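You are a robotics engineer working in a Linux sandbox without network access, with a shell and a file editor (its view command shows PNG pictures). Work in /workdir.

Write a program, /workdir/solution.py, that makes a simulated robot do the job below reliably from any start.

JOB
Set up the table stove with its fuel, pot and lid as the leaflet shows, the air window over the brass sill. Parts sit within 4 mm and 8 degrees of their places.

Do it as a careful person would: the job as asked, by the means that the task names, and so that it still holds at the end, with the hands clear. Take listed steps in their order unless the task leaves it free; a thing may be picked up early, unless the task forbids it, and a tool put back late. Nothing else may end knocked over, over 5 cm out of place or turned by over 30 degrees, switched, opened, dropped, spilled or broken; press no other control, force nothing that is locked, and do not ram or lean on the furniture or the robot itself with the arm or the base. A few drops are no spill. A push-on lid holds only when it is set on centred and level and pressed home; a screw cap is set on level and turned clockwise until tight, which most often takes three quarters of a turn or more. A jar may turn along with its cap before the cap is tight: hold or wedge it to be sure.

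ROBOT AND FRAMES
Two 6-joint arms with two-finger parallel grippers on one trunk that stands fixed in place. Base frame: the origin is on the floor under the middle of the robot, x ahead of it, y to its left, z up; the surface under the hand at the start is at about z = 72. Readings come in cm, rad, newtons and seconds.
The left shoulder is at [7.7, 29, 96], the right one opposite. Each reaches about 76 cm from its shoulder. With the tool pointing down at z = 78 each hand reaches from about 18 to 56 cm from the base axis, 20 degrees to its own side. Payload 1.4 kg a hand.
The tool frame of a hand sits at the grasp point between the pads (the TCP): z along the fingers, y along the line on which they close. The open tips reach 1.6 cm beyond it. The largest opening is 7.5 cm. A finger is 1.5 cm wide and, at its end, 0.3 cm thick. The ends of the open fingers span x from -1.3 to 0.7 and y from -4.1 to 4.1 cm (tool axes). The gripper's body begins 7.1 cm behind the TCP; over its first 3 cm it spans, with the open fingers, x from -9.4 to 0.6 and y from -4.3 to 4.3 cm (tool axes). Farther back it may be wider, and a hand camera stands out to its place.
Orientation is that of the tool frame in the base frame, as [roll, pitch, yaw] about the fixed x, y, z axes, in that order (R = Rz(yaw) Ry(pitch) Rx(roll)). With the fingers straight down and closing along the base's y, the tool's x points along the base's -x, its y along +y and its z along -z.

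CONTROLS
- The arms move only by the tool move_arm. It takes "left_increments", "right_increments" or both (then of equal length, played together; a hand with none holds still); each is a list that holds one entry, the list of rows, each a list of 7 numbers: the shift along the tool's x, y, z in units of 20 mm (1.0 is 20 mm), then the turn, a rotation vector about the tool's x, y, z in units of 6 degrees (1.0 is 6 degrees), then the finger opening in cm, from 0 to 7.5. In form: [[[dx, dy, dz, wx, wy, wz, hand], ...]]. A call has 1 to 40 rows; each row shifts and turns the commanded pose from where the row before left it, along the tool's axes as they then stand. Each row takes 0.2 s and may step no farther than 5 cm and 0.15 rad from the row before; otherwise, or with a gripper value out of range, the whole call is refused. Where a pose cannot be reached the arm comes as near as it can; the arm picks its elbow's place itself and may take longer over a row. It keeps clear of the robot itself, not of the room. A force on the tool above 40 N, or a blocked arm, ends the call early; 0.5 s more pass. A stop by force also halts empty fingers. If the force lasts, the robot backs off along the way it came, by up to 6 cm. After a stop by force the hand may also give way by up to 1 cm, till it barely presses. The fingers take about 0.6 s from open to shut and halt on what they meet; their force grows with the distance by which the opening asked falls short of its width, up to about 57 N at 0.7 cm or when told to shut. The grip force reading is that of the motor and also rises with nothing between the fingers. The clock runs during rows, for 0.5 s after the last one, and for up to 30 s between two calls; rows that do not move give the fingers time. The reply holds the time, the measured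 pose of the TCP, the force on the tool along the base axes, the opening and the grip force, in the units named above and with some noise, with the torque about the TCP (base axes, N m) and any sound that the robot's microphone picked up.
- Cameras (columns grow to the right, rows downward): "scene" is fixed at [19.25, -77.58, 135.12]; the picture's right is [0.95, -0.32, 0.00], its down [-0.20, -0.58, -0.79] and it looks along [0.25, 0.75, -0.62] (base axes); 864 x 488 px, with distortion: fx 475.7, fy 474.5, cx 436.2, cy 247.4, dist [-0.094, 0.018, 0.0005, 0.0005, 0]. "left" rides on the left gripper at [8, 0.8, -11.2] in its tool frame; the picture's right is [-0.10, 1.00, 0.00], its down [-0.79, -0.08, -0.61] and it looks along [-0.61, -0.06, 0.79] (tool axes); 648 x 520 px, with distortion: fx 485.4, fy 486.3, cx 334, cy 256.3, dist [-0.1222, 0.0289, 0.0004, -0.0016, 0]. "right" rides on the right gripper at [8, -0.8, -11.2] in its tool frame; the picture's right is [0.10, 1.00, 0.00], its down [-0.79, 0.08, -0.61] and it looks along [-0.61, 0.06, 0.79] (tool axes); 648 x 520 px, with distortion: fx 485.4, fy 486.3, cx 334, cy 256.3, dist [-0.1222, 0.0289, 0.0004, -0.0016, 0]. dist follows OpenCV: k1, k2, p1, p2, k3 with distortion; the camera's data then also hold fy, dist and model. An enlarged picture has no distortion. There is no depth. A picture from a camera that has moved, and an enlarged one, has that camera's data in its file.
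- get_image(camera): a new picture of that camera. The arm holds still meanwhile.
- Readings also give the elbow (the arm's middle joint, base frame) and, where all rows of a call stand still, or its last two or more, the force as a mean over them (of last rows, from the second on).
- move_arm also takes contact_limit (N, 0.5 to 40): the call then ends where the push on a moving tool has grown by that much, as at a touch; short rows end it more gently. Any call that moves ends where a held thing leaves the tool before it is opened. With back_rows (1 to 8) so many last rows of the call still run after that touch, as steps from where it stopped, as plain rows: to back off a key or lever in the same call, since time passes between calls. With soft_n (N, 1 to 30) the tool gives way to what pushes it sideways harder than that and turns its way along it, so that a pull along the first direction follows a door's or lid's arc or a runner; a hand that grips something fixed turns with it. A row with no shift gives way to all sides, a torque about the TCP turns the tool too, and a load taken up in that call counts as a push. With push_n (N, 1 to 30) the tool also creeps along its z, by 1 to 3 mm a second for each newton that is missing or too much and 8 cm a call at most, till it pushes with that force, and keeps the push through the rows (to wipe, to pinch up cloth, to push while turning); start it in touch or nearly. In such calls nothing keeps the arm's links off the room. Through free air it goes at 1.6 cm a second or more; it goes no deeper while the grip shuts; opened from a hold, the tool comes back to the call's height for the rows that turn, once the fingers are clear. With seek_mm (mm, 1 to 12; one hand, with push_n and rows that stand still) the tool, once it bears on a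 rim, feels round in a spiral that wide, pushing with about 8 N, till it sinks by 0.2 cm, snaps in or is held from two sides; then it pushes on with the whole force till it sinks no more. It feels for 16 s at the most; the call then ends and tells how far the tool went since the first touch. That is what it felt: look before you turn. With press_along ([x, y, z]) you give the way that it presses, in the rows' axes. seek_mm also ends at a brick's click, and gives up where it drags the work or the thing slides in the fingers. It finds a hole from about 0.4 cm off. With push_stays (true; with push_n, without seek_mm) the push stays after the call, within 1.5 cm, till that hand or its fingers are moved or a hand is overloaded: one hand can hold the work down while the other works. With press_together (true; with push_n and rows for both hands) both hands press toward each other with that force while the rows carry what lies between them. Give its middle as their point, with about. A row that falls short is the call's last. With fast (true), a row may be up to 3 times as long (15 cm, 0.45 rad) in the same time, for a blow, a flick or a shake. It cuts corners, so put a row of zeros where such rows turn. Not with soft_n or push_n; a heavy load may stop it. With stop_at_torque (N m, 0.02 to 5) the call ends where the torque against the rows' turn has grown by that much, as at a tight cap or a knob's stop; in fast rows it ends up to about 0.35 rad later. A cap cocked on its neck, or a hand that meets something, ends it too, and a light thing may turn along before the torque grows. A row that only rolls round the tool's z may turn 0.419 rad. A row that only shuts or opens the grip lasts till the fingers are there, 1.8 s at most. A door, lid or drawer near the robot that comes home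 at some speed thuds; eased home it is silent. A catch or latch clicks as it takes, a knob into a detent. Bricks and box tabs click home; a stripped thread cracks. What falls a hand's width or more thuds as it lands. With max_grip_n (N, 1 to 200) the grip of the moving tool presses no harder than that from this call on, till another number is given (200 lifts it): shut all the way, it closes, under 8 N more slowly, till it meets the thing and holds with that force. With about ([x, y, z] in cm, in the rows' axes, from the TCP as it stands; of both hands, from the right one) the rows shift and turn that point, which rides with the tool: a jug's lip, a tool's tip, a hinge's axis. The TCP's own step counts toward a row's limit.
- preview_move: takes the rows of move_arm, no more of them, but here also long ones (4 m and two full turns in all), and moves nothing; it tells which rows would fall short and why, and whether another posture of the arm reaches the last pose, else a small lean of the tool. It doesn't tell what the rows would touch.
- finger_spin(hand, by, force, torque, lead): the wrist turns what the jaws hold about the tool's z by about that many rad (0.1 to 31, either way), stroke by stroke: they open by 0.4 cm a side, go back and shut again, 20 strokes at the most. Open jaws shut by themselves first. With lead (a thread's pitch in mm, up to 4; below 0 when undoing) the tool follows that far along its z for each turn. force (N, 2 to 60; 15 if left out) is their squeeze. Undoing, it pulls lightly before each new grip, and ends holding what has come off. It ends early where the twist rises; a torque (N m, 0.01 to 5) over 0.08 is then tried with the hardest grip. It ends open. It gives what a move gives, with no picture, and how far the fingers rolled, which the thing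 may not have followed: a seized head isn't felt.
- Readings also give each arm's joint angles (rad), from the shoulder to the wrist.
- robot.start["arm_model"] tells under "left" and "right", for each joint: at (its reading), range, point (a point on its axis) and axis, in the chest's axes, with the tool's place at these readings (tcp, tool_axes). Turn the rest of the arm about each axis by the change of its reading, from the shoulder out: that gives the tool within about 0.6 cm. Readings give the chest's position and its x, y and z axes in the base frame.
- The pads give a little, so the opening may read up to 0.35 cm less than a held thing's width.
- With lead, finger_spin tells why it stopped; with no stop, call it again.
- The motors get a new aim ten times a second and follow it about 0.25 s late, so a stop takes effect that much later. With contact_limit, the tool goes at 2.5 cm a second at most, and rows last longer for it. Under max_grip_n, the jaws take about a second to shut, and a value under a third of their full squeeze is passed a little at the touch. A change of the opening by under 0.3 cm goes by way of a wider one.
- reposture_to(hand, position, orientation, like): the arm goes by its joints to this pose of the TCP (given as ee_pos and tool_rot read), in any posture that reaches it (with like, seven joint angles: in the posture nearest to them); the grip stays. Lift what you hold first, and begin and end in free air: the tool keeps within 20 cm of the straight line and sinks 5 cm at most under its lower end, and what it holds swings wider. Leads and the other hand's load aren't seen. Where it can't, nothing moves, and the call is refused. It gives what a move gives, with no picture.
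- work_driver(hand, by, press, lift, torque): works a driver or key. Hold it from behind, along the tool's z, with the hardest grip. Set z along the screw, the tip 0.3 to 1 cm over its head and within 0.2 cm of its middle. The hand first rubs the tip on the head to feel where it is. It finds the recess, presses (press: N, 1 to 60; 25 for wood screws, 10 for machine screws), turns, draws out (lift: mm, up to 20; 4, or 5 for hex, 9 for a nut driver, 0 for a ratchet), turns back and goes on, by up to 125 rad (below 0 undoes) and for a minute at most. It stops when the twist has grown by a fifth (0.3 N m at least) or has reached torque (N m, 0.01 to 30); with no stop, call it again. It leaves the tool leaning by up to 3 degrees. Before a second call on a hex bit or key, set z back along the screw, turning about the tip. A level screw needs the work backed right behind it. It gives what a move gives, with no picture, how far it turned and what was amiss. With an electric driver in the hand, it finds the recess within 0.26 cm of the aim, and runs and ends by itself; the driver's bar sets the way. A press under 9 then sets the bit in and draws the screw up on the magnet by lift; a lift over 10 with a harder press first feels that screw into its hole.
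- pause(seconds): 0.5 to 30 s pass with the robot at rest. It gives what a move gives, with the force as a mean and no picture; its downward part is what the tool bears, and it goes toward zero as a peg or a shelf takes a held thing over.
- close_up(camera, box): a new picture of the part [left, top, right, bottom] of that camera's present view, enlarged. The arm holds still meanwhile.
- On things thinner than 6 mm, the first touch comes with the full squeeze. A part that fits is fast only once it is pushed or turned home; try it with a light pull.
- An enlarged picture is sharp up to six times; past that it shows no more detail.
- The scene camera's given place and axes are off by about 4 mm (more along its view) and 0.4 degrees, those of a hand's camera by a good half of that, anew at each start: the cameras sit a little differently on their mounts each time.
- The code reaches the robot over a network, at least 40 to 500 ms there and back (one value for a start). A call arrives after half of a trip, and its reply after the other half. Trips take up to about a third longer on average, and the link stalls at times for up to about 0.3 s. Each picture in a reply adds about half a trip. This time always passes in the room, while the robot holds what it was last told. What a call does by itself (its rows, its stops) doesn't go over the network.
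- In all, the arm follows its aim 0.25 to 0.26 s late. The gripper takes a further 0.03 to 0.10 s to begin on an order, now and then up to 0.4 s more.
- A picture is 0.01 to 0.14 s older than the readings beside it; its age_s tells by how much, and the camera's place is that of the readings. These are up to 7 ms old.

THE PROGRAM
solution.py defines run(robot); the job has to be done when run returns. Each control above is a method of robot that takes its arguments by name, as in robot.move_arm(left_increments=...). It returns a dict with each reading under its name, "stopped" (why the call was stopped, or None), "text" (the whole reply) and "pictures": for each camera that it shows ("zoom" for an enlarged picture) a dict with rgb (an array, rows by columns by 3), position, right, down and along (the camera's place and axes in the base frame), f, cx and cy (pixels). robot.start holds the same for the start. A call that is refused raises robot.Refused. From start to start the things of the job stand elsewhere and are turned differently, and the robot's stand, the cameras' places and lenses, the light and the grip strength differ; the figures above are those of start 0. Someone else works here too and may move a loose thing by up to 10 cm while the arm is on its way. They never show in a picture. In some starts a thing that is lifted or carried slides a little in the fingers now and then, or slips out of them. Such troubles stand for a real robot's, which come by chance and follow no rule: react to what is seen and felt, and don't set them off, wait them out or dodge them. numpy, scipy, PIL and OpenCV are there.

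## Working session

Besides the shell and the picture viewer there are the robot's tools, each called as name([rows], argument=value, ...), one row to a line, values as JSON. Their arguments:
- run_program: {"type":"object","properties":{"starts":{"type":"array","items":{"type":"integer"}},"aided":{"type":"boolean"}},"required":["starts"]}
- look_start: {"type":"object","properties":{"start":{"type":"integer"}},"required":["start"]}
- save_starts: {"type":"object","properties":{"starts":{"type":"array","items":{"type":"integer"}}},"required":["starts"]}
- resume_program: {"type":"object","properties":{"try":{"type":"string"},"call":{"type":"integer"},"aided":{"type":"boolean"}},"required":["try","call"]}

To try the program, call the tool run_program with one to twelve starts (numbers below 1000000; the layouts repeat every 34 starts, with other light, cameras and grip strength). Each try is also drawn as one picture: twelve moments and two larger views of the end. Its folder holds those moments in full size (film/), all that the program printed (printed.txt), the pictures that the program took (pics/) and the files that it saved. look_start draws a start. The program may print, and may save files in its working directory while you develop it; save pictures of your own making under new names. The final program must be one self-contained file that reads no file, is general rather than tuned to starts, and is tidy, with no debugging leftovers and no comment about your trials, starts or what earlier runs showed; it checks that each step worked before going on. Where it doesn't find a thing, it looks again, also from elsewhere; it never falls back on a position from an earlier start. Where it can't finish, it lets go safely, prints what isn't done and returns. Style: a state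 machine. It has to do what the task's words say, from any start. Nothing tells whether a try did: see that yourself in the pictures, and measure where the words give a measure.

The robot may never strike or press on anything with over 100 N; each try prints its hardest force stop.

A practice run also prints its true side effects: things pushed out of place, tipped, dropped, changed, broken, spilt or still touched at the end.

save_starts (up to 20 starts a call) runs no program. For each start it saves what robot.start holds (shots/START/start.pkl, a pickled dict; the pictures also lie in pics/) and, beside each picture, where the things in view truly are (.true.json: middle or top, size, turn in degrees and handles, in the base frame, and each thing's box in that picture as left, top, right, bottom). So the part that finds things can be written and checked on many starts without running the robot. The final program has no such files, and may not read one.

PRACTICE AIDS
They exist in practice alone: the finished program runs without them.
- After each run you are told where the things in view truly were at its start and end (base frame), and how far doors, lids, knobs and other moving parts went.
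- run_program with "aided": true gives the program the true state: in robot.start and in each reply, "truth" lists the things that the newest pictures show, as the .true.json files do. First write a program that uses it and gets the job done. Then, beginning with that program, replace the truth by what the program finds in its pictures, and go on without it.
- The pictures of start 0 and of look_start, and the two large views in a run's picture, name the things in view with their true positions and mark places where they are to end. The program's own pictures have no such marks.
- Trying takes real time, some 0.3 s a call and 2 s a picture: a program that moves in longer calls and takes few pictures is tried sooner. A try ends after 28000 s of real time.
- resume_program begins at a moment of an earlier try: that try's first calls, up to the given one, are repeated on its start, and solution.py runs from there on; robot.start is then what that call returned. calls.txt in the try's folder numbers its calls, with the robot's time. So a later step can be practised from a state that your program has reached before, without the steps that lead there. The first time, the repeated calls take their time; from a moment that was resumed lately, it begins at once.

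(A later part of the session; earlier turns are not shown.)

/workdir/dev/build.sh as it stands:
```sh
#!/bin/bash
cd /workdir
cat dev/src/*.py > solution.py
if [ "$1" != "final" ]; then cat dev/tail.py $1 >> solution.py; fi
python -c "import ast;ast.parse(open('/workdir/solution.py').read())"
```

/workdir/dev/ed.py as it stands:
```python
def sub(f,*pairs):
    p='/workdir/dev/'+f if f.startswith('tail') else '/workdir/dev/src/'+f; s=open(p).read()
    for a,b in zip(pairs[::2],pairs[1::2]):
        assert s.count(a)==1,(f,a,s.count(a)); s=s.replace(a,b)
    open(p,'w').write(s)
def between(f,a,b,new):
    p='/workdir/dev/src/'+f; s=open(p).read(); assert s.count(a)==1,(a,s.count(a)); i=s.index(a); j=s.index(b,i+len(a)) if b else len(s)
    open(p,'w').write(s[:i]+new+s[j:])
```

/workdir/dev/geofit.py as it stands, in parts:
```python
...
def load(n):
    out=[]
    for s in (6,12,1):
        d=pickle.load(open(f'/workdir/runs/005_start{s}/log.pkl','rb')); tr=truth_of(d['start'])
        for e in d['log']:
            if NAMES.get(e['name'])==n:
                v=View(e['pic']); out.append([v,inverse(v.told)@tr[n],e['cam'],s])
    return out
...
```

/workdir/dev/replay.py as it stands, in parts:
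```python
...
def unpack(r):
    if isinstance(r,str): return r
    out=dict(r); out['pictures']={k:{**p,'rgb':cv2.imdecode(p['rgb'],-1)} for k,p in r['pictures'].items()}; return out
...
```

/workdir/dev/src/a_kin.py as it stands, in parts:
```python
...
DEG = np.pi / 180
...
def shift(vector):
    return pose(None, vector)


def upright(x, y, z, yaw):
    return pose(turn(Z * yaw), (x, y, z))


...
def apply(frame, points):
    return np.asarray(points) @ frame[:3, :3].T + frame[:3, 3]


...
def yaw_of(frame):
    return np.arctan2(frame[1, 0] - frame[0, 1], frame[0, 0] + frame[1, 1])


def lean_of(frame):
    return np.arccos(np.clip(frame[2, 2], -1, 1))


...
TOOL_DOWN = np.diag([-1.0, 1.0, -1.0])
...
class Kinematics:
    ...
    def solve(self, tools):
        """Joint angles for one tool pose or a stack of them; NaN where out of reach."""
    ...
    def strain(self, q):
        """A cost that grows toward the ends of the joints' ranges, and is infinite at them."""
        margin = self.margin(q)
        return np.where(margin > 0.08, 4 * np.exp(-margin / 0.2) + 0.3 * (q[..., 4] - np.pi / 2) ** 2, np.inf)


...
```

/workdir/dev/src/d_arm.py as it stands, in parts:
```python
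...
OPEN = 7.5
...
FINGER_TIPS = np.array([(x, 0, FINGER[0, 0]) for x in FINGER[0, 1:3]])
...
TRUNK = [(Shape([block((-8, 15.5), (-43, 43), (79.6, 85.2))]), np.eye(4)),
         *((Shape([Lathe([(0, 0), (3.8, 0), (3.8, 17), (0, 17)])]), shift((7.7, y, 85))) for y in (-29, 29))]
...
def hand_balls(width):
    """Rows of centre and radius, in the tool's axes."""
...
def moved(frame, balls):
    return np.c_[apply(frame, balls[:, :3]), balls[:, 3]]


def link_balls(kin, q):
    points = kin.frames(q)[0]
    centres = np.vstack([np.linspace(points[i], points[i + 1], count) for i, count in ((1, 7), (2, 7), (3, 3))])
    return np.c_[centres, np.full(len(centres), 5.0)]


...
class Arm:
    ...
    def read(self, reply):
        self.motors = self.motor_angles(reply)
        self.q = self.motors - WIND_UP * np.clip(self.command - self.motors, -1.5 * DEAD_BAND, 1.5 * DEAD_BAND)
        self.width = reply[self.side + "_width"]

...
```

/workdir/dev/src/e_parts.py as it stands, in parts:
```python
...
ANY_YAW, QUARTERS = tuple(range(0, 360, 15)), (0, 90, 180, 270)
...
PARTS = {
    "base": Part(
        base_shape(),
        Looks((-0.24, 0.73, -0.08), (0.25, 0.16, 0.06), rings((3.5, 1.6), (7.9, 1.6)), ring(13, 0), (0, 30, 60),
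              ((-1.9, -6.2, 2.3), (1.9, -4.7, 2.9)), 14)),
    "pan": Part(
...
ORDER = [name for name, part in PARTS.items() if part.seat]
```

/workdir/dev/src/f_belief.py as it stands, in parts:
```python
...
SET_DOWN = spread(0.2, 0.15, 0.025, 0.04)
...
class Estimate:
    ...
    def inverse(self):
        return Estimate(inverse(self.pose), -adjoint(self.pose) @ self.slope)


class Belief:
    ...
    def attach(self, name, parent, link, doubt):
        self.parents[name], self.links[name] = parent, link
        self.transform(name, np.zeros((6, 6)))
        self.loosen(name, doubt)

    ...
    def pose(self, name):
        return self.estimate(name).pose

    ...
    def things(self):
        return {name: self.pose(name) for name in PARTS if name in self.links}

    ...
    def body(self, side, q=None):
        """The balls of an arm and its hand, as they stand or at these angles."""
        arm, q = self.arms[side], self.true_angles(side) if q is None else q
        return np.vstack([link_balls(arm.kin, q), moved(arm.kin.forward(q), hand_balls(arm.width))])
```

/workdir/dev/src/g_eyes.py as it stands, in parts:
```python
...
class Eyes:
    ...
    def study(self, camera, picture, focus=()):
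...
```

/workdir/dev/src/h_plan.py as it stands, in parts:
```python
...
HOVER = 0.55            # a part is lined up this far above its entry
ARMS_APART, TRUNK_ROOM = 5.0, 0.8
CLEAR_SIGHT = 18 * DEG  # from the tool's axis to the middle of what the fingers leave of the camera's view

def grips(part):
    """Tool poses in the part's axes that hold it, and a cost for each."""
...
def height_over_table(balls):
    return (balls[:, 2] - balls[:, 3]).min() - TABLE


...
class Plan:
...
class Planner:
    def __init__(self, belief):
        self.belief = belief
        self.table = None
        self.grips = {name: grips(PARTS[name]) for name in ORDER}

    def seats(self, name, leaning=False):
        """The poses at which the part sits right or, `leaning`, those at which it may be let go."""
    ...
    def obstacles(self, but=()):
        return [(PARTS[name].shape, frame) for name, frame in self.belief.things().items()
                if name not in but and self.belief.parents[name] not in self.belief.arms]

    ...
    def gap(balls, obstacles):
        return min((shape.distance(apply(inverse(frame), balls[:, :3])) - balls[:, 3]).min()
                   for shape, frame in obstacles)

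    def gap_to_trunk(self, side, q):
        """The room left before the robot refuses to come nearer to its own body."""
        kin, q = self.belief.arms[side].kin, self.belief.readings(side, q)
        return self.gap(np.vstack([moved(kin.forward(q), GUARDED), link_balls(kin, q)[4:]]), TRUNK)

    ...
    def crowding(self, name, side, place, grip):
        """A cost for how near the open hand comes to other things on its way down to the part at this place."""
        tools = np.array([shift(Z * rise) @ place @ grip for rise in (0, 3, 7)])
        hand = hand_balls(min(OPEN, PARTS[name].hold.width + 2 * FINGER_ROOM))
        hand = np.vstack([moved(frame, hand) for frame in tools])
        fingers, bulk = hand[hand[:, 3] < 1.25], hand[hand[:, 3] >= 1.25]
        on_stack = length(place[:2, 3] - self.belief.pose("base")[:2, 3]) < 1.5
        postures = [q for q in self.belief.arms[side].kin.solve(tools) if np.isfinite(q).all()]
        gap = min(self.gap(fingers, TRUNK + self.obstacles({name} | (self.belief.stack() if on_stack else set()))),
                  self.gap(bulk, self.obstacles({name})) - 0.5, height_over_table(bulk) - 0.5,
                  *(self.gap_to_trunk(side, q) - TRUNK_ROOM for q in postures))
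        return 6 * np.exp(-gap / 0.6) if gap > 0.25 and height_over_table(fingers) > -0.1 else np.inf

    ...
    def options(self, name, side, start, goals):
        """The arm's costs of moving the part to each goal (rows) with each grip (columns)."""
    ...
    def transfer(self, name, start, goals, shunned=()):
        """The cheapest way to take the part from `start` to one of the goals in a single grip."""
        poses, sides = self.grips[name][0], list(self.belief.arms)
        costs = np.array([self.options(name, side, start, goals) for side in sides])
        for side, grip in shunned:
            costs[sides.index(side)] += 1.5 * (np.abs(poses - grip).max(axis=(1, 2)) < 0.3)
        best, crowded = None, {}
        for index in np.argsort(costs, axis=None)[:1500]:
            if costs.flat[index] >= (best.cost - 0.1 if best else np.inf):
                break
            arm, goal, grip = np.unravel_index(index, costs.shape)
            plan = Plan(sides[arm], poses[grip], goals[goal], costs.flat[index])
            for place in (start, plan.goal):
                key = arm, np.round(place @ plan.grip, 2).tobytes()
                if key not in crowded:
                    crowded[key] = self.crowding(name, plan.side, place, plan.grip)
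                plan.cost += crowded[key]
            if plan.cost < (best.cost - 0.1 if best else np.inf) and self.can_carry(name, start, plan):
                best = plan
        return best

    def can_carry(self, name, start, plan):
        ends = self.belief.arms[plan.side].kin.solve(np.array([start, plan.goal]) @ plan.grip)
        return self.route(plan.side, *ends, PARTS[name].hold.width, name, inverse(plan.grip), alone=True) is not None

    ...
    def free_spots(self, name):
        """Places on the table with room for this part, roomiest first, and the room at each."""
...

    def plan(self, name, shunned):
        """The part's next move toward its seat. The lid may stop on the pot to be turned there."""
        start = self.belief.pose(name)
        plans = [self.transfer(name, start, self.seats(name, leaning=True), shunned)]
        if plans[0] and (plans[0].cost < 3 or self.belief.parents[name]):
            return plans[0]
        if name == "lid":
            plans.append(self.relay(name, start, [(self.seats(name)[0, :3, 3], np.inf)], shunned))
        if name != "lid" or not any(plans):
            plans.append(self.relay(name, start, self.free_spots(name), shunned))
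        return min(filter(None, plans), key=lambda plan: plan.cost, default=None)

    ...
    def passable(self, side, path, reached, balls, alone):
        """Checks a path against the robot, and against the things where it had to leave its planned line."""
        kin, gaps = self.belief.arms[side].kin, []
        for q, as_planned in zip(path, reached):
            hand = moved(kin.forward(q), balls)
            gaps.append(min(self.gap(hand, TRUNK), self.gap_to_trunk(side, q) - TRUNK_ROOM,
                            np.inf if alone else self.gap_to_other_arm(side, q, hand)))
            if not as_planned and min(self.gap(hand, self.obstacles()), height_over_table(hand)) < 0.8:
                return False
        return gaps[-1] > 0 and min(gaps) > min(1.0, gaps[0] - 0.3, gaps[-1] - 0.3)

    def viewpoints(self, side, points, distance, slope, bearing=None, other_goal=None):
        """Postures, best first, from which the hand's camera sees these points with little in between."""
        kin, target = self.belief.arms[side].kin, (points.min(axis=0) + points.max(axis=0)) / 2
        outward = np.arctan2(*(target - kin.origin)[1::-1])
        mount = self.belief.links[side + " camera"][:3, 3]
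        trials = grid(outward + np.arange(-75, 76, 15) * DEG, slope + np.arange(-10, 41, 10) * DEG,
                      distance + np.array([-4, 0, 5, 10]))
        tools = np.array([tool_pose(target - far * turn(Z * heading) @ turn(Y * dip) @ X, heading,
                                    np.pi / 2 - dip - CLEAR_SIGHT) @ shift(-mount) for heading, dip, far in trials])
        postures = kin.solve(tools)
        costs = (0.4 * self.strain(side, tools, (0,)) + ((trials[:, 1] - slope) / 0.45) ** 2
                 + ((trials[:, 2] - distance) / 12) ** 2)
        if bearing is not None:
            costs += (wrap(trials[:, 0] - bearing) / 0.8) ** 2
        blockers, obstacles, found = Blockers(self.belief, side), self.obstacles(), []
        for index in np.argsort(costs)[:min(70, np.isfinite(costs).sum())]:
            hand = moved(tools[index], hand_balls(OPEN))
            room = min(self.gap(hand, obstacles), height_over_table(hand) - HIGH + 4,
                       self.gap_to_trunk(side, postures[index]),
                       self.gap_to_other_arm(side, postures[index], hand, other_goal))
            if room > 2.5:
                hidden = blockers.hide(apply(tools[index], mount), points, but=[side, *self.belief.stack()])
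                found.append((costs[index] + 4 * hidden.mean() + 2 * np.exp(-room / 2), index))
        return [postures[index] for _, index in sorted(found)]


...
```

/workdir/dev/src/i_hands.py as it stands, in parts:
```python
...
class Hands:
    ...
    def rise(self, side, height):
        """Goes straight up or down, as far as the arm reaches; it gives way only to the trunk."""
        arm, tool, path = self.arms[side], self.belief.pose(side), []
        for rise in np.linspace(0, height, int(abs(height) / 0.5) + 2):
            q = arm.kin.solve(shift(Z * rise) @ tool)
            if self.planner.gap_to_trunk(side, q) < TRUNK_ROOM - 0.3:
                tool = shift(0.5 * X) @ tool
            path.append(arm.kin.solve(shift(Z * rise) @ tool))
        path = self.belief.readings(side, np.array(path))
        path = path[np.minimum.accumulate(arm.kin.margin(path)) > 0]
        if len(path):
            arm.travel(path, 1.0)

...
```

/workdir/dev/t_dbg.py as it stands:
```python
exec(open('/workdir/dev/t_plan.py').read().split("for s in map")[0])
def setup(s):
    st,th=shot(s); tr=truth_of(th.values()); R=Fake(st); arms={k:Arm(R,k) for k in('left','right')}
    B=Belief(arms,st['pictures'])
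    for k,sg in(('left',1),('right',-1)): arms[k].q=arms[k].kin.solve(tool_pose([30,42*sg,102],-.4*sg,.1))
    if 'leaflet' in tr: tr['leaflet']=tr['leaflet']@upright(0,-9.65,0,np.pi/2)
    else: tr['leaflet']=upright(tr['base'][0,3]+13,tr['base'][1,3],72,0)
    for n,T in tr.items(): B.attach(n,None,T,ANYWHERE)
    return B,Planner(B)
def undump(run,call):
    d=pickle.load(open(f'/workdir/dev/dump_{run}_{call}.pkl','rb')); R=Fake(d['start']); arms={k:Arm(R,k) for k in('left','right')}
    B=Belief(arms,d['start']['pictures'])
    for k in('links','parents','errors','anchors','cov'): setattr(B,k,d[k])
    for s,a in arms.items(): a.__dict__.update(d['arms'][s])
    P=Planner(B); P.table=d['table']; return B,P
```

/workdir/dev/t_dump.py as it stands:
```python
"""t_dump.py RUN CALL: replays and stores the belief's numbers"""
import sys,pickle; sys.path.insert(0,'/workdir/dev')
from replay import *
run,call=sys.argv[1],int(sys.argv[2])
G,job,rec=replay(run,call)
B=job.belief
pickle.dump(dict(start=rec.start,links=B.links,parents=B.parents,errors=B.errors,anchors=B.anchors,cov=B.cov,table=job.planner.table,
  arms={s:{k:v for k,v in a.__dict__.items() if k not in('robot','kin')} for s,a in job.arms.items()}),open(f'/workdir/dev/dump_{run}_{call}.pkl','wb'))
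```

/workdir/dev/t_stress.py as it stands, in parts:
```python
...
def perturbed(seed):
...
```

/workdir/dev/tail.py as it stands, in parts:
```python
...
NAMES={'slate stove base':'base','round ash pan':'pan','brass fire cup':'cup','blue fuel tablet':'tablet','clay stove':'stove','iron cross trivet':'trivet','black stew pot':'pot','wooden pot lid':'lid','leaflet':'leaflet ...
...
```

```bash
cd /workdir; export OMP_NUM_THREADS=1 OPENBLAS_NUM_THREADS=1; cat > /tmp/a.py <<'E'
__name__='x'
exec(open('/workdir/dev/t_stress.py').read())
B,P,rng=perturbed(0)
def best(n,T):
    poses,costs=P.grips[n]; out=-9
    for side in B.arms:
        kin=B.arms[side].kin; ok=np.isfinite(P.strain(side,T@poses,(0,6)))
        for g in poses[ok]:
            qs=kin.solve(np.array([shift(Z*r)@T@g for r in(0,3,7)]))
            hand=moved(T@g,hand_balls(min(OPEN,PARTS[n].hold.width+1.9)))
            if height_over_table(hand[hand[:,3]>1.25])<.75: continue
            out=max(out,min(P.gap_to_trunk(side,q) for q in qs if np.isfinite(q).all()))
    return out
for y in(-30,-15,-5,5):
  for x in(20,22,24):
    print(x,y,'trivet',np.array([best('trivet',upright(x,y,72,a*DEG)) for a in range(0,90,15)]),'lid',np.array([best('lid',upright(x+1,y,72,a*DEG)) for a in range(0,180,30)]),'pan %.1f'%best('pan',upright(x,y,72,0)))
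E
timeout 560 python3 /tmp/a.py
```

```text
20 -30 trivet [-1.17 -0.55  0.14  0.13  0.33 -0.34] lid [ 5.05  3.41  1.03 -1.54  0.49  3.08] pan 1.3
22 -30 trivet [0.82 1.08 1.05 1.07 1.11 1.21] lid [5.67 5.41 3.02 0.47 2.48 5.09] pan 3.3
24 -30 trivet [2.67 2.1  1.9  1.9  1.95 2.2 ] lid [5.72 5.58 4.99 2.48 4.48 5.52] pan 5.3
20 -15 trivet [0.3  0.05 0.63 0.77 0.88 0.45] lid [ 4.98  4.94  1.7  -1.49  0.72  3.48] pan 2.2
22 -15 trivet [1.54 0.89 0.89 0.97 2.21 1.33] lid [5.05 5.43 3.67 0.53 2.73 5.48] pan 4.0
24 -15 trivet [3.08 2.48 1.96 2.02 3.38 3.15] lid [5.13 5.77 4.77 2.55 4.73 5.53] pan 5.5
20 -5 trivet [0.24 0.3  0.47 0.64 0.79 0.92] lid [ 5.41  4.64  2.22 -1.43  1.45  3.9 ] pan 2.6
22 -5 trivet [1.92 0.95 0.87 0.98 1.14 1.44] lid [5.72 4.96 4.23 0.59 3.45 4.83] pan 4.3
24 -5 trivet [3.34 3.29 2.1  2.17 2.32 3.21] lid [5.66 5.01 5.08 2.61 5.45 5.01] pan 5.5
20 5 trivet [0.41 0.22 0.38 0.57 0.74 0.9 ] lid [ 5.32  4.74  2.26 -1.28  1.98  4.92] pan 2.7
22 5 trivet [2.12 1.34 0.95 1.06 1.24 1.58] lid [5.38 5.15 4.25 0.68 3.99 5.23] pan 4.7
24 5 trivet [3.61 3.34 2.37 2.38 2.54 3.25] lid [5.45 5.68 5.59 2.68 5.51 5.19] pan 5.4
```

```bash
cd /workdir; cat runs/015_start2/printed.txt | head -8 | cut -c1-400; python3 - <<'E'
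import pickle,glob
for f in sorted(glob.glob('/workdir/runs/01[5-7]*/record.pkl')):
    log=pickle.load(open(f,'rb')); n=0
    for i,(a,k,r) in enumerate(log):
        if isinstance(r,dict):
            for key in r:
                if 'reach' in key and n<2: print(f.split('/')[-2],i,key,':',r[key]); n+=1
E
```

```text
Trouble in GRASP: row 6 (row 6: the arm would meet the robot's body; short by 0.4 cm and 0.0 rad)
Trouble in GRASP: row 6 (row 6: the arm would meet the robot's body; short by 1.1 cm and 0.0 rad)
Trouble in GRASP: row 6 (row 6: the arm would meet the robot's body; short by 0.3 cm and 0.0 rad)
Trouble in GRASP: row 5 (row 5: the arm would meet the robot's body; short by 3.2 cm and 0.035 rad)
Trouble in GRASP: row 4 (row 4: the arm would meet the robot's body; short by 0.7 cm and 0.0 rad)
Trouble in GRASP: row 14 (row 14: the arm would meet the robot's body; short by 0.3 cm and 0.0 rad)
Trouble in RECOVER: row 1 (row 1: the arm would meet the robot's body; short by 0.4 cm and 0.017 rad)
Trouble in RECOVER: row 1 (row 1: the arm would meet the robot's body; short by 0.4 cm and 0.017 rad)
015_start2 89 right hand out of reach, approached as far as the arm can : row 6 (row 6: the arm would meet the robot's body; short by 0.4 cm and 0.0 rad)
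015_start2 95 right hand out of reach, approached as far as the arm can : row 6 (row 6: the arm would meet the robot's body; short by 1.1 cm and 0.0 rad)
015_start8 49 right hand out of reach, approached as far as the arm can : row 17 (row 17: the arm would meet the robot's body; short by 0.9 cm and 0.0 rad)
```

```bash
cd /workdir; export OMP_NUM_THREADS=1 OPENBLAS_NUM_THREADS=1; cat > /tmp/a.py <<'E'
__name__='x'
exec(open('/workdir/dev/t_stress.py').read())
B,P,rng=perturbed(52)
print({n:T[:2,3] for n,T in B.things().items()})
n='pan'; T=B.pose(n); poses,costs=P.grips[n]
for side in B.arms:
    kin=B.arms[side].kin; ok=np.isfinite(P.strain(side,T@poses,(0,6))); rows=[]
    for g in poses[ok]:
        tools=np.array([shift(Z*r)@T@g for r in(0,3,7)]); qs=kin.solve(tools)
        hand=hand_balls(4.5); hand=np.vstack([moved(f,hand) for f in tools]); fi,bu=hand[hand[:,3]<1.25],hand[hand[:,3]>=1.25]
        rows.append([P.gap(fi,TRUNK+P.obstacles({n})),P.gap(bu,P.obstacles({n}))-.5,height_over_table(bu)-.5,min(P.gap_to_trunk(side,q) for q in qs if np.isfinite(q).all())-.8,np.arctan2(-g[2,0],-g[2,2])/DEG])
    rows=np.array(rows); print(side); print(rows[np.argsort(-rows[:,:4].min(1))[:5]])
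    p=P.transfer(n,T,P.seats(n)); print(p and p.cost)
print(P.free_spots(n))
E
timeout 560 python3 /tmp/a.py
```

```text
{'base': array([40.2 , -9.27]), 'pan': array([21.  ,  8.13]), 'cup': array([24.  , 25.63]), 'tablet': array([23.  , 18.43]), 'stove': array([39.5 , 17.53]), 'trivet': array([ 21.2 , -12.17]), 'pot': array([ 45.1 , -32.47]), 'lid': array([ 26.9 , -34.87]), 'leaflet': array([53.2 , -9.27])}
left
[[  3.9    1.02   4.08   1.3  -25.  ]
 [  4.14   0.9    4.08   1.32 -25.  ]
 [  3.61   0.87   3.12   0.88 -30.  ]
 [  3.61   1.83   4.08   0.85 -25.  ]
 [  2.72   0.71   4.08   0.67 -25.  ]]
None
right
[[  3.9    1.02   4.08   1.05 -25.  ]
 [  3.61   1.83   4.08   0.9  -25.  ]
 [  4.14   0.9    4.08   0.89 -25.  ]
 [  3.61   0.87   3.12   1.34 -30.  ]
 [  3.21   1.83   4.08   0.64 -25.  ]]
None
[(array([22.,  6., 72.]), np.float64(6.192868910312543)), (array([28. ,  7.5, 72. ]), np.float64(4.021820407691578)), (array([25. ,  1.5, 72. ]), np.float64(2.4934274030789916)), (array([46.,  6., 72.]), np.float64(2.1691067007687224)), (array([ 35.5, -24. ,  72. ]), np.float64(1.6109147041382403))]
```

```bash
cd /workdir; export OMP_NUM_THREADS=1 OPENBLAS_NUM_THREADS=1; cat > /tmp/a.py <<'E'
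__name__='x'
exec(open('/workdir/dev/t_stress.py').read())
B,P,rng=perturbed(52)
n='pan'; T=B.pose(n); poses,costs=P.grips[n]
for spot,room in P.free_spots(n):
    goals=np.array([upright(*spot,y*DEG) for y in ANY_YAW])
    t0=time.time(); p=P.transfer(n,T,goals); t1=time.time(); q=P.transfer(n,goals[0],P.seats(n))
    c=np.array([P.options(n,s,T,goals) for s in B.arms])
    print(spot,p and p.cost,q and q.cost,np.isfinite(c).sum(),'%.1f'%(t1-t0))
c=np.array([P.options(n,s,T,P.seats(n)) for s in B.arms]); print(np.isfinite(c).sum())
ok=np.array([[np.isfinite(c[a,:,g]).any() and np.isfinite(P.crowding(n,s,T,poses[g])) for g in range(len(poses))] for a,s in enumerate(B.arms)]); print(ok.sum(), np.sort(c.transpose(0,2,1)[ok].ravel())[:5], (c<np.sort(c.transpose(0,2,1)[ok].ravel())[0]).sum())
E
timeout 560 python3 /tmp/a.py
```

```text
[22.  6. 72.] None None 6976 0.9
[28.   7.5 72. ] None 0.25687228744268586 6815 0.9
[25.   1.5 72. ] None 0.7477254126467244 6966 0.9
[46.  6. 72.] None 0.37820920002686187 4098 1.0
[ 35.5 -24.   72. ] None 0.3209274942100695 3609 0.8
4918
22 [1.8  2.05 2.13 2.14 2.14] 2494
```

```bash
cd /workdir; cat > /tmp/e.py <<'E'
exec(open('/workdir/dev/ed.py').read())
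between('h_plan.py','        best, crowded = None, {}','    def can_carry(','''        best, bar, crowded, routes = None, np.inf, {}, 0
        for index in np.argsort(costs, axis=None):
            if costs.flat[index] >= bar or routes > 30:
                break
            arm, goal, grip = np.unravel_index(index, costs.shape)
            plan = Plan(sides[arm], poses[grip], goals[goal], costs.flat[index])
            for place in (start, plan.goal):
                key = arm, np.round(place @ plan.grip, 2).tobytes()
                if key not in crowded and plan.cost < bar:
                    crowded[key] = self.crowding(name, plan.side, place, plan.grip)
                plan.cost += crowded.get(key, np.inf)
            if plan.cost < bar:
                routes += 1
                if self.can_carry(name, start, plan):
                    best, bar = plan, plan.cost - 0.1
        return best

''')
sub('h_plan.py','''ARMS_APART, TRUNK_ROOM = 5.0, 0.8
''','''ARMS_APART = 5.0
TRUNK_ROOMS = 0.8, 0.35, 0.0  # the usual room left to the trunk, and less where nothing else will do
''','''        self.table = None
''','''        self.table, self.trunk_room = None, TRUNK_ROOMS[0]
''','''"""The room left before the robot refuses to come nearer to its own body."""''','''"""The room to spare before the robot refuses to come nearer to its own body."""''',
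'link_balls(kin, q)[4:]]), TRUNK)','link_balls(kin, q)[4:]]), TRUNK) - self.trunk_room',
'*(self.gap_to_trunk(side, q) - TRUNK_ROOM for q in postures))','*(self.gap_to_trunk(side, q) for q in postures))',
'self.gap_to_trunk(side, q) - TRUNK_ROOM,','self.gap_to_trunk(side, q),',
'''    def plan(self, name, shunned):
''','''    def plan(self, name, shunned):
        for self.trunk_room in TRUNK_ROOMS:
            plan = self.next_move(name, shunned)
            if plan:
                return plan
        return None

    def next_move(self, name, shunned):
''','''                       self.gap_to_trunk(side, postures[index]),''','''                       self.gap_to_trunk(side, postures[index]) + 0.8,''')
sub('i_hands.py','self.planner.gap_to_trunk(side, q) < TRUNK_ROOM - 0.3','self.planner.gap_to_trunk(side, q) < -0.3')
E
python3 /tmp/e.py; export OMP_NUM_THREADS=1 OPENBLAS_NUM_THREADS=1; (for s in 23 46 51 52 55 62; do timeout 200 python3 dev/t_stress.py $s $((s+1)); done > /tmp/o1 2>&1 & timeout 570 python3 dev/t_stress.py 80 130 > /tmp/o2 2>&1; wait); wc -l /tmp/o1 /tmp/o2; cat /tmp/o1;  cat /tmp/o2 | grep "NONE\| L[0-9]\|Error\|c[0-9][0-9]\." | cut -c1-220
```

```text
   6 /tmp/o1
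  50 /tmp/o2
  56 total
23 47s [40. -6.] pa r t-20 c2.3|cu l t20 c0.5|ta* l t45 c11.1>r t10 c0.8|st l t25 c0.5|tr r t-5 c4.1|po r t20 c0.1|li r t10 c3.9
46 34s [41. -1.] pa l t-20 c2.3|cu l t-15 c2.0|ta* l t20 c0.2|st l t20 c0.3|tr NONE(22,-3,-139)|po r t20 c0.2|li r t-15 c5.7>l t30 c0.9
51 13s [42. -8.] pa r t20 c0.5|cu r t30 c0.7|ta* l t25 c0.7|st l t25 c1.0|tr r t-10 c5.5|po r t20 c0.2|li r t-20 c4.0
52 29s [40. -9.] pa r t-25 c3.2|cu l t-15 c2.4|ta l t-10 c3.9>r t20 c0.2|st l t15 c2.0>r t20 c0.4|tr r t-15 c4.8|po r t20 c0.2|li* r t20 c1.2
55 8s [42. -0.] pa* r t35 c1.2|cu l t20 c0.2|ta l t15 c0.3|st l t15 c1.8>l t20 c0.3|tr r t-15 c11.1>r t-15 c3.3|po r t20 c0.2|li r t-20 c5.0>l t30 c0.9
62 19s [ 45. -11.] pa r t10 c0.5|cu l t-25 c3.8>r t15 c0.3|ta r t30 c0.8|st l t30 c1.1|tr* NONE(21,-28,36)|po r t20 c0.2|li r t30 c1.3
```

```bash
cd /workdir; export OMP_NUM_THREADS=1 OPENBLAS_NUM_THREADS=1; cat > /tmp/a.py <<'E'
__name__='x'
exec(open('/workdir/dev/t_stress.py').read())
B,P,rng=perturbed(46)
for n in ORDER[:4]:
    sup=PARTS[n].seat.support; B.attach(n,sup,inverse(B.pose(sup))@P.seats(n)[0],SET_DOWN)
print({n:T[:2,3] for n,T in B.things().items()})
P.trunk_room=0
n='trivet'; T=B.pose(n); poses,costs=P.grips[n]
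for side in B.arms:
    kin=B.arms[side].kin; st=P.strain(side,T@poses,(0,6)); ok=np.isfinite(st); rows=[]
    for g in poses[ok]:
        tools=np.array([shift(Z*r)@T@g for r in(0,3,7)]); qs=kin.solve(tools)
        hand=hand_balls(7.5); hand=np.vstack([moved(f,hand) for f in tools]); fi,bu=hand[hand[:,3]<1.25],hand[hand[:,3]>=1.25]
        rows.append([P.gap(fi,TRUNK+P.obstacles({n})),P.gap(bu,P.obstacles({n}))-.5,height_over_table(bu)-.5,min(P.gap_to_trunk(side,q) for q in qs if np.isfinite(q).all()),np.arctan2(-g[2,0],-g[2,2])/DEG,yaw_of(T@g@pose(TOOL_DOWN))/DEG])
    rows=np.array(rows); print(side); print(rows[np.argsort(-rows[:,:4].min(1))[:4]])
    p=P.transfer(n,T,P.seats(n)); print(p and p.cost)
E
timeout 560 python3 /tmp/a.py
```

```text
{'base': array([41.1 , -1.46]), 'pan': array([41.1 , -1.46]), 'cup': array([41.1 , -1.46]), 'tablet': array([41.1 , -1.46]), 'stove': array([41.1 , -1.46]), 'trivet': array([22.4 , -3.16]), 'pot': array([ 39.6 , -25.36]), 'lid': array([ 22.  , -23.16]), 'leaflet': array([54.19, -8.42])}
left
[[  3.     0.17   5.6    0.48 -15.    -4.06]
 [  0.83   4.16   1.05  -0.16  45.   -94.06]
 [  0.78   4.46   2.37  -0.21  40.   -94.06]
 [  0.73   4.74   3.64  -0.27  35.   -94.06]]
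None
right
[[  3.     0.17   5.6    0.5  -15.    -4.06]
 [  0.86   3.95   5.6   -0.41 -15.    85.94]
 [  0.82   4.42   6.4   -0.42 -10.    85.94]
 [  0.78   4.91   7.13  -0.44  -5.    85.94]]
None
```

```bash
cd /workdir; cat > /tmp/e.py <<'E'
exec(open('/workdir/dev/ed.py').read())
sub('h_plan.py','''ARMS_APART = 5.0
TRUNK_ROOMS = 0.8, 0.35, 0.0  # the usual room left to the trunk, and less where nothing else will do
''','''ARMS_APART, TRUNK_ROOM, HAND_ROOM = 5.0, 0.8, 0.5
CAUTIONS = 1.0, 0.5, 0.0  # shares of the last two that are kept: less where nothing else will do
''','self.table, self.trunk_room = None, TRUNK_ROOMS[0]','self.table, self.caution = None, CAUTIONS[0]',
' - self.trunk_room',' - self.caution * TRUNK_ROOM','for self.trunk_room in TRUNK_ROOMS:','for self.caution in CAUTIONS:',
'self.gap(bulk, self.obstacles({name})) - 0.5, height_over_table(bulk) - 0.5,','min(self.gap(bulk, self.obstacles({name})), height_over_table(bulk)) - self.caution * HAND_ROOM,',
'self.gap_to_trunk(side, postures[index]) + 0.8','self.gap_to_trunk(side, postures[index]) + TRUNK_ROOM')
E
python3 /tmp/e.py; dev/build.sh; export OMP_NUM_THREADS=1 OPENBLAS_NUM_THREADS=1; (for s in 46 62; do timeout 200 python3 dev/t_stress.py $s $((s+1)); done > /tmp/o1 2>&1 &  SRC=/workdir/solution.py ECHO=1 timeout 400 python3 dev/replay.py 017_start2 218 > /tmp/o2 2>&1; wait); cat /tmp/o1; tail -5 /tmp/o2 | cut -c1-200
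```

```text
46 30s [41. -1.] pa l t-20 c2.3|cu l t-15 c2.0|ta* l t20 c0.2|st l t20 c0.3|tr r t-15 c4.7|po r t20 c0.2|li r t-15 c5.7>l t30 c0.9
62 18s [ 45. -11.] pa r t10 c0.5|cu l t-25 c3.8>r t15 c0.3|ta r t30 c0.8|st l t30 c1.1|tr* NONE(21,-28,36)|po r t20 c0.2|li r t30 c1.3
    tile(ims,min(len(ims),int(os.environ.get('COLS',2))))
    ~~~~^^^^^^^^^^^^^^^^^^^^^^^^^^^^^^^^^^^^^^^^^^^^^^^^^
  File "/workdir/dev/replay.py", line 27, in tile
    h=max(i.shape[0] for i in ims); w=max(i.shape[1] for i in ims)
ValueError: max() iterable argument is empty
```

```bash
cd /workdir; export OMP_NUM_THREADS=1 OPENBLAS_NUM_THREADS=1; (timeout 300 python3 dev/t_dump.py 017_start2 217; timeout 200 python3 dev/t_dump.py 017_start2 273) >/dev/null & timeout 300 python3 dev/t_dump.py 017_start2 252 > /dev/null; wait; cat > /tmp/a.py <<'E'
exec(open('/workdir/dev/t_dbg.py').read())
sys.path.insert(0,'/workdir/dev'); from replay import unpack
log=pickle.load(open('/workdir/runs/017_start2/record.pkl','rb'))
for call in (217,252,273):
    B,P=undump('017_start2',call); E=Eyes(None,B); E.missing=set(); 
    for n in PARTS: E.witnesses[n]={1,2}
    for c in (call+1,call+2):
        if 'image' not in log[c][0] and 'close' not in log[c][0]: continue
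        r=unpack(log[c][2]); pic=list(r['pictures'].values())[0]; t0=time.time()
        seen=E.study(log[c][1]['camera'],pic,['stove']); tr={NAMES[t['name']]:t for t in r['truth']}
        T=B.pose('stove'); tips=apply(inverse(B.links['stove']),FINGER_TIPS)
        print(c,seen,E.missing,apply(T,Z*4.1)-apply(B.pose('base'),Z*2.35),np.array(tr['stove']['centre'])-[46.1,-10.1,74.3],'tilt %.1f'%(lean_of(T)/DEG),tr['stove']['tilt'],'depth',8.2-tips[:,2].min(),'%.1fs'%(time.time()-t0))
E
timeout 250 python3 /tmp/a.py
```

```text
218 {'stove'} set() [-19.46  18.24   1.84] [-19.7  18.1   1.8] tilt 0.3 0 depth 0.6024306987899282 0.5s
253 set() {'tablet'} [1.88 0.88 4.21] [1.2 1.2 5.2] tilt 4.2 10 depth 0.6315551341424968 0.8s
254 {'pot', 'stove', 'base'} {'tablet'} [1.27 1.18 5.13] [1.2 1.2 5.2] tilt 10.1 10 depth 0.7495885189110512 0.8s
274 {'stove'} {'cup', 'tablet'} [0.72 0.58 5.83] [1.  0.3 6. ] tilt 18.3 19 depth 0.3781866244966041 0.9s
275 {'pot', 'stove', 'base'} {'cup', 'tablet'} [0.97 0.34 5.96] [1.  0.3 6. ] tilt 18.7 19 depth 0.4037203358870931 0.6s
```

run_program(starts=[2,13,4,19,36,38,47,52], aided=true)

```text
start 2: the program ran to its end; ended at 902 s after 393 calls; force stops 0; side effects: none; picture: runs/018_start2/film.png
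truly, at the start (base frame, cm): slate stove base middle [46.1, -10.1, 74.3], turned -93.0 degrees; round ash pan middle [27.5, -10.1, 72.9], turned -38.0 degrees; brass fire cup middle [21.9, 15.7, 73.5], turned 140.0 degrees; blue fuel tablet middle [34.2, 20.9, 73.2], turned 105.0 degrees; clay stove middle [45.8, 19.8, 76.1], turned 94.0 degrees; iron cross trivet middle [24.8, -25.3, 72.8], turned -86.0 degrees; black stew pot middle [46.9, -37.4, 74.9], turned -1.0 degrees; wooden pot lid middle [29.1, -42.6, 73.9], turned -6.0 degrees; leaflet middle [68.1, -3.4, 85.3], turned -89.0 degrees
truly, at the end (base frame, cm): slate stove base middle [46.1, -10.1, 74.3], turned -93.0 degrees; brass fire cup middle [46.1, -10.1, 76.9], turned 120.0 degrees; blue fuel tablet middle [46.2, -10.1, 78.6], turned 101.0 degrees; clay stove middle [46.1, -10.1, 77.7], turned -93.0 degrees; iron cross trivet middle [46.0, -10.2, 81.8], turned -3.0 degrees; black stew pot middle [45.9, -10.2, 84.8], turned 12.0 degrees; wooden pot lid middle [46.0, -10.3, 88.8], turned 87.0 degrees
Trouble in CARRY: stopped in row 10 (right hand): the held thing left the tool; the commanded pose is now the measured one
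Trouble in LIFT: the cup did not come along
Trouble in CARRY: stopped in row 13 (right hand): the held thing left the tool; the commanded pose is now the measured one
Trouble in LIFT: stopped in row 8 (right hand): the held thing left the tool; the commanded pose is now the measured one
Trouble in CARRY: stopped in row 11 (right hand): the held thing left the tool; the commanded pose is now the measured one
The stove is set up.

start 13: the program ran to its end; ended at 751 s after 320 calls; force stops 0; side effects: none; picture: runs/018_start13/film.png
truly, at the start (base frame, cm): slate stove base middle [51.7, -26.3, 74.3], turned -88.0 degrees; round ash pan middle [32.8, -2.2, 72.9], turned -113.0 degrees; brass fire cup middle [29.3, 13.0, 73.5], turned -10.0 degrees; blue fuel tablet middle [37.4, 18.4, 73.2], turned 8.0 degrees; clay stove middle [53.7, 9.8, 76.1], turned 95.0 degrees; iron cross trivet middle [31.5, -20.2, 72.8], turned -43.0 degrees; black stew pot middle [51.9, -46.9, 74.9], turned -162.0 degrees; wooden pot lid middle [31.8, -43.7, 73.9], turned -74.0 degrees; leaflet middle [74.8, -23.4, 85.3], turned -95.0 degrees
truly, at the end (base frame, cm): slate stove base middle [51.7, -26.3, 74.3], turned -88.0 degrees; round ash pan middle [51.7, -26.4, 74.5], turned -111.0 degrees; brass fire cup middle [51.7, -26.3, 76.9], turned -39.0 degrees; blue fuel tablet middle [51.7, -26.3, 78.6], turned -5.0 degrees; clay stove middle [51.7, -26.3, 77.7], turned -88.0 degrees; iron cross trivet middle [51.6, -26.4, 81.8], turned -87.0 degrees; black stew pot middle [51.7, -26.3, 84.8], turned -160.0 degrees; wooden pot lid middle [51.7, -26.3, 88.8], turned -88.0 degrees
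The stove is set up.

start 4: the program ran to its end; ended at 699 s after 302 calls; force stops 0; side effects: none; picture: runs/018_start4/film.png
truly, at the start (base frame, cm): slate stove base middle [52.0, -6.0, 74.3], turned -90.0 degrees; round ash pan middle [32.3, 12.4, 72.9], turned -73.0 degrees; brass fire cup middle [32.8, 23.7, 73.5], turned -170.0 degrees; blue fuel tablet middle [61.3, 29.2, 73.2], turned -1.0 degrees; clay stove middle [49.6, 14.6, 76.1], turned -19.0 degrees; iron cross trivet middle [34.8, -11.3, 72.8], turned -45.0 degrees; black stew pot middle [58.6, -31.3, 74.9], turned -93.0 degrees; wooden pot lid middle [40.3, -33.1, 73.9], turned -5.0 degrees
truly, at the end (base frame, cm): slate stove base middle [52.0, -6.0, 74.3], turned -90.0 degrees; round ash pan middle [52.0, -6.1, 74.5], turned -73.0 degrees; brass fire cup middle [52.1, -6.0, 76.9], turned 174.0 degrees; blue fuel tablet middle [52.2, -6.0, 78.6], turned -1.0 degrees; clay stove middle [52.0, -6.1, 77.7], turned -90.0 degrees; iron cross trivet middle [52.1, -6.1, 81.8], turned 0.0 degrees; black stew pot middle [52.0, -6.1, 84.8], turned -95.0 degrees; wooden pot lid middle [51.9, -6.1, 88.8], turned 90.0 degrees
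Trouble in CARRY: stopped in row 9 (left hand): the held thing left the tool; the commanded pose is now the measured one
The stove is set up.

start 19: the program ran to its end; ended at 707 s after 333 calls; force stops 0; side effects: none; picture: runs/018_start19/film.png
truly, at the start (base frame, cm): slate stove base middle [52.8, -11.8, 74.3], turned -87.0 degrees; round ash pan middle [39.0, 7.2, 72.9], turned 6.0 degrees; brass fire cup middle [35.2, 18.2, 73.5], turned -103.0 degrees; blue fuel tablet middle [45.3, 21.3, 73.2], turned -73.0 degrees; clay stove middle [55.5, 7.5, 76.1], turned -156.0 degrees; iron cross trivet middle [34.0, -14.3, 72.8], turned 177.0 degrees; black stew pot middle [56.4, -30.7, 74.9], turned -87.0 degrees; wooden pot lid middle [38.3, -35.7, 73.9], turned -167.0 degrees
truly, at the end (base frame, cm): slate stove base middle [52.8, -11.8, 74.3], turned -87.0 degrees; round ash pan middle [52.8, -11.8, 74.5], turned 10.0 degrees; brass fire cup middle [52.8, -11.8, 76.9], turned -114.0 degrees; blue fuel tablet middle [52.8, -11.8, 78.6], turned -69.0 degrees; clay stove middle [52.8, -11.8, 77.7], turned -88.0 degrees; iron cross trivet middle [52.8, -11.8, 81.8], turned -177.0 degrees; black stew pot middle [52.9, -11.8, 84.8], turned -84.0 degrees; wooden pot lid middle [53.0, -11.9, 88.8], turned 93.0 degrees
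The stove is set up.

start 36: the program ran to its end; ended at 688 s after 310 calls; force stops 0; side effects: none; picture: runs/018_start36/film.png
truly, at the start (base frame, cm): slate stove base middle [46.1, -10.1, 74.3], turned -93.0 degrees; round ash pan middle [27.5, -10.1, 72.9], turned -38.0 degrees; brass fire cup middle [21.9, 15.7, 73.5], turned 140.0 degrees; blue fuel tablet middle [34.2, 20.9, 73.2], turned 105.0 degrees; clay stove middle [45.8, 19.8, 76.1], turned 94.0 degrees; iron cross trivet middle [24.8, -25.3, 72.8], turned -86.0 degrees; black stew pot middle [46.9, -37.4, 74.9], turned -1.0 degrees; wooden pot lid middle [29.1, -42.6, 73.9], turned -6.0 degrees; leaflet middle [68.1, -3.4, 85.3], turned -89.0 degrees
truly, at the end (base frame, cm): slate stove base middle [46.1, -10.1, 74.3], turned -93.0 degrees; brass fire cup middle [46.1, -10.1, 76.9], turned 92.0 degrees; blue fuel tablet middle [46.2, -10.1, 78.6], turned 102.0 degrees; clay stove middle [46.1, -10.1, 77.7], turned -93.0 degrees; iron cross trivet middle [46.1, -10.2, 81.8], turned -3.0 degrees; black stew pot middle [46.1, -10.3, 84.8], turned -5.0 degrees; wooden pot lid middle [45.9, -10.2, 88.8], turned 87.0 degrees
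The stove is set up.

start 38: the program ran to its end; ended at 618 s after 268 calls; force stops 0; side effects: none; picture: runs/018_start38/film.png
truly, at the start (base frame, cm): slate stove base middle [52.0, -6.0, 74.3], turned -90.0 degrees; round ash pan middle [32.3, 12.4, 72.9], turned -73.0 degrees; brass fire cup middle [32.8, 23.7, 73.5], turned -170.0 degrees; blue fuel tablet middle [61.3, 29.2, 73.2], turned -1.0 degrees; clay stove middle [49.6, 14.6, 76.1], turned -19.0 degrees; iron cross trivet middle [34.8, -11.3, 72.8], turned -45.0 degrees; black stew pot middle [58.6, -31.3, 74.9], turned -93.0 degrees; wooden pot lid middle [40.3, -33.1, 73.9], turned -5.0 degrees
truly, at the end (base frame, cm): slate stove base middle [52.0, -6.0, 74.3], turned -90.0 degrees; round ash pan middle [52.0, -6.1, 74.5], turned -74.0 degrees; brass fire cup middle [52.0, -6.0, 76.9], turned 174.0 degrees; blue fuel tablet middle [52.2, -6.0, 78.6], turned -2.0 degrees; clay stove middle [52.0, -6.1, 77.7], turned -90.0 degrees; iron cross trivet middle [51.9, -6.1, 81.8], turned -90.0 degrees; black stew pot middle [51.9, -6.1, 84.8], turned -96.0 degrees; wooden pot lid middle [51.9, -6.1, 88.8], turned 90.0 degrees
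The stove is set up.

start 47: the program ran to its end; ended at 671 s after 280 calls; force stops 0; side effects: none; picture: runs/018_start47/film.png
truly, at the start (base frame, cm): slate stove base middle [51.7, -26.3, 74.3], turned -88.0 degrees; round ash pan middle [32.8, -2.2, 72.9], turned -113.0 degrees; brass fire cup middle [29.3, 13.0, 73.5], turned -10.0 degrees; blue fuel tablet middle [37.4, 18.4, 73.2], turned 8.0 degrees; clay stove middle [53.7, 9.8, 76.1], turned 95.0 degrees; iron cross trivet middle [31.5, -20.2, 72.8], turned -43.0 degrees; black stew pot middle [51.9, -46.9, 74.9], turned -162.0 degrees; wooden pot lid middle [31.8, -43.7, 73.9], turned -74.0 degrees
truly, at the end (base frame, cm): slate stove base middle [51.7, -26.3, 74.3], turned -88.0 degrees; round ash pan middle [51.7, -26.3, 74.5], turned -111.0 degrees; brass fire cup middle [51.7, -26.3, 76.9], turned -38.0 degrees; blue fuel tablet middle [51.8, -26.3, 78.6], turned -5.0 degrees; clay stove middle [51.7, -26.4, 77.7], turned -88.0 degrees; iron cross trivet middle [51.7, -26.4, 81.8], turned -88.0 degrees; black stew pot middle [51.6, -26.5, 84.8], turned -158.0 degrees; wooden pot lid middle [51.6, -26.5, 88.8], turned -88.0 degrees
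The stove is set up.

start 52: the program ran to its end; ended at 680 s after 325 calls; force stops 0; side effects: none; picture: runs/018_start52/film.png
truly, at the start (base frame, cm): slate stove base middle [43.9, 1.7, 74.3], turned -97.0 degrees; round ash pan middle [31.9, 21.0, 72.9], turned 79.0 degrees; brass fire cup middle [22.2, 36.1, 73.5], turned 52.0 degrees; blue fuel tablet middle [31.8, 33.1, 73.2], turned -175.0 degrees; clay stove middle [47.5, 26.9, 76.1], turned 115.0 degrees; iron cross trivet middle [25.0, -5.0, 72.8], turned -48.0 degrees; black stew pot middle [47.0, -18.4, 74.9], turned -80.0 degrees; wooden pot lid middle [28.7, -24.6, 73.9], turned 13.0 degrees; leaflet middle [69.7, -11.7, 85.3], turned -93.0 degrees
truly, at the end (base frame, cm): slate stove base middle [43.9, 1.7, 74.3], turned -97.0 degrees; round ash pan middle [43.9, 1.7, 74.5], turned 86.0 degrees; brass fire cup middle [44.0, 1.8, 76.9], turned 74.0 degrees; blue fuel tablet middle [44.0, 1.8, 78.6], turned -168.0 degrees; clay stove middle [44.0, 1.7, 77.7], turned -97.0 degrees; iron cross trivet middle [44.0, 1.7, 81.8], turned -8.0 degrees; black stew pot middle [44.0, 1.6, 84.8], turned -71.0 degrees; wooden pot lid middle [44.0, 1.7, 88.8], turned 82.0 degrees
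The stove is set up.
```

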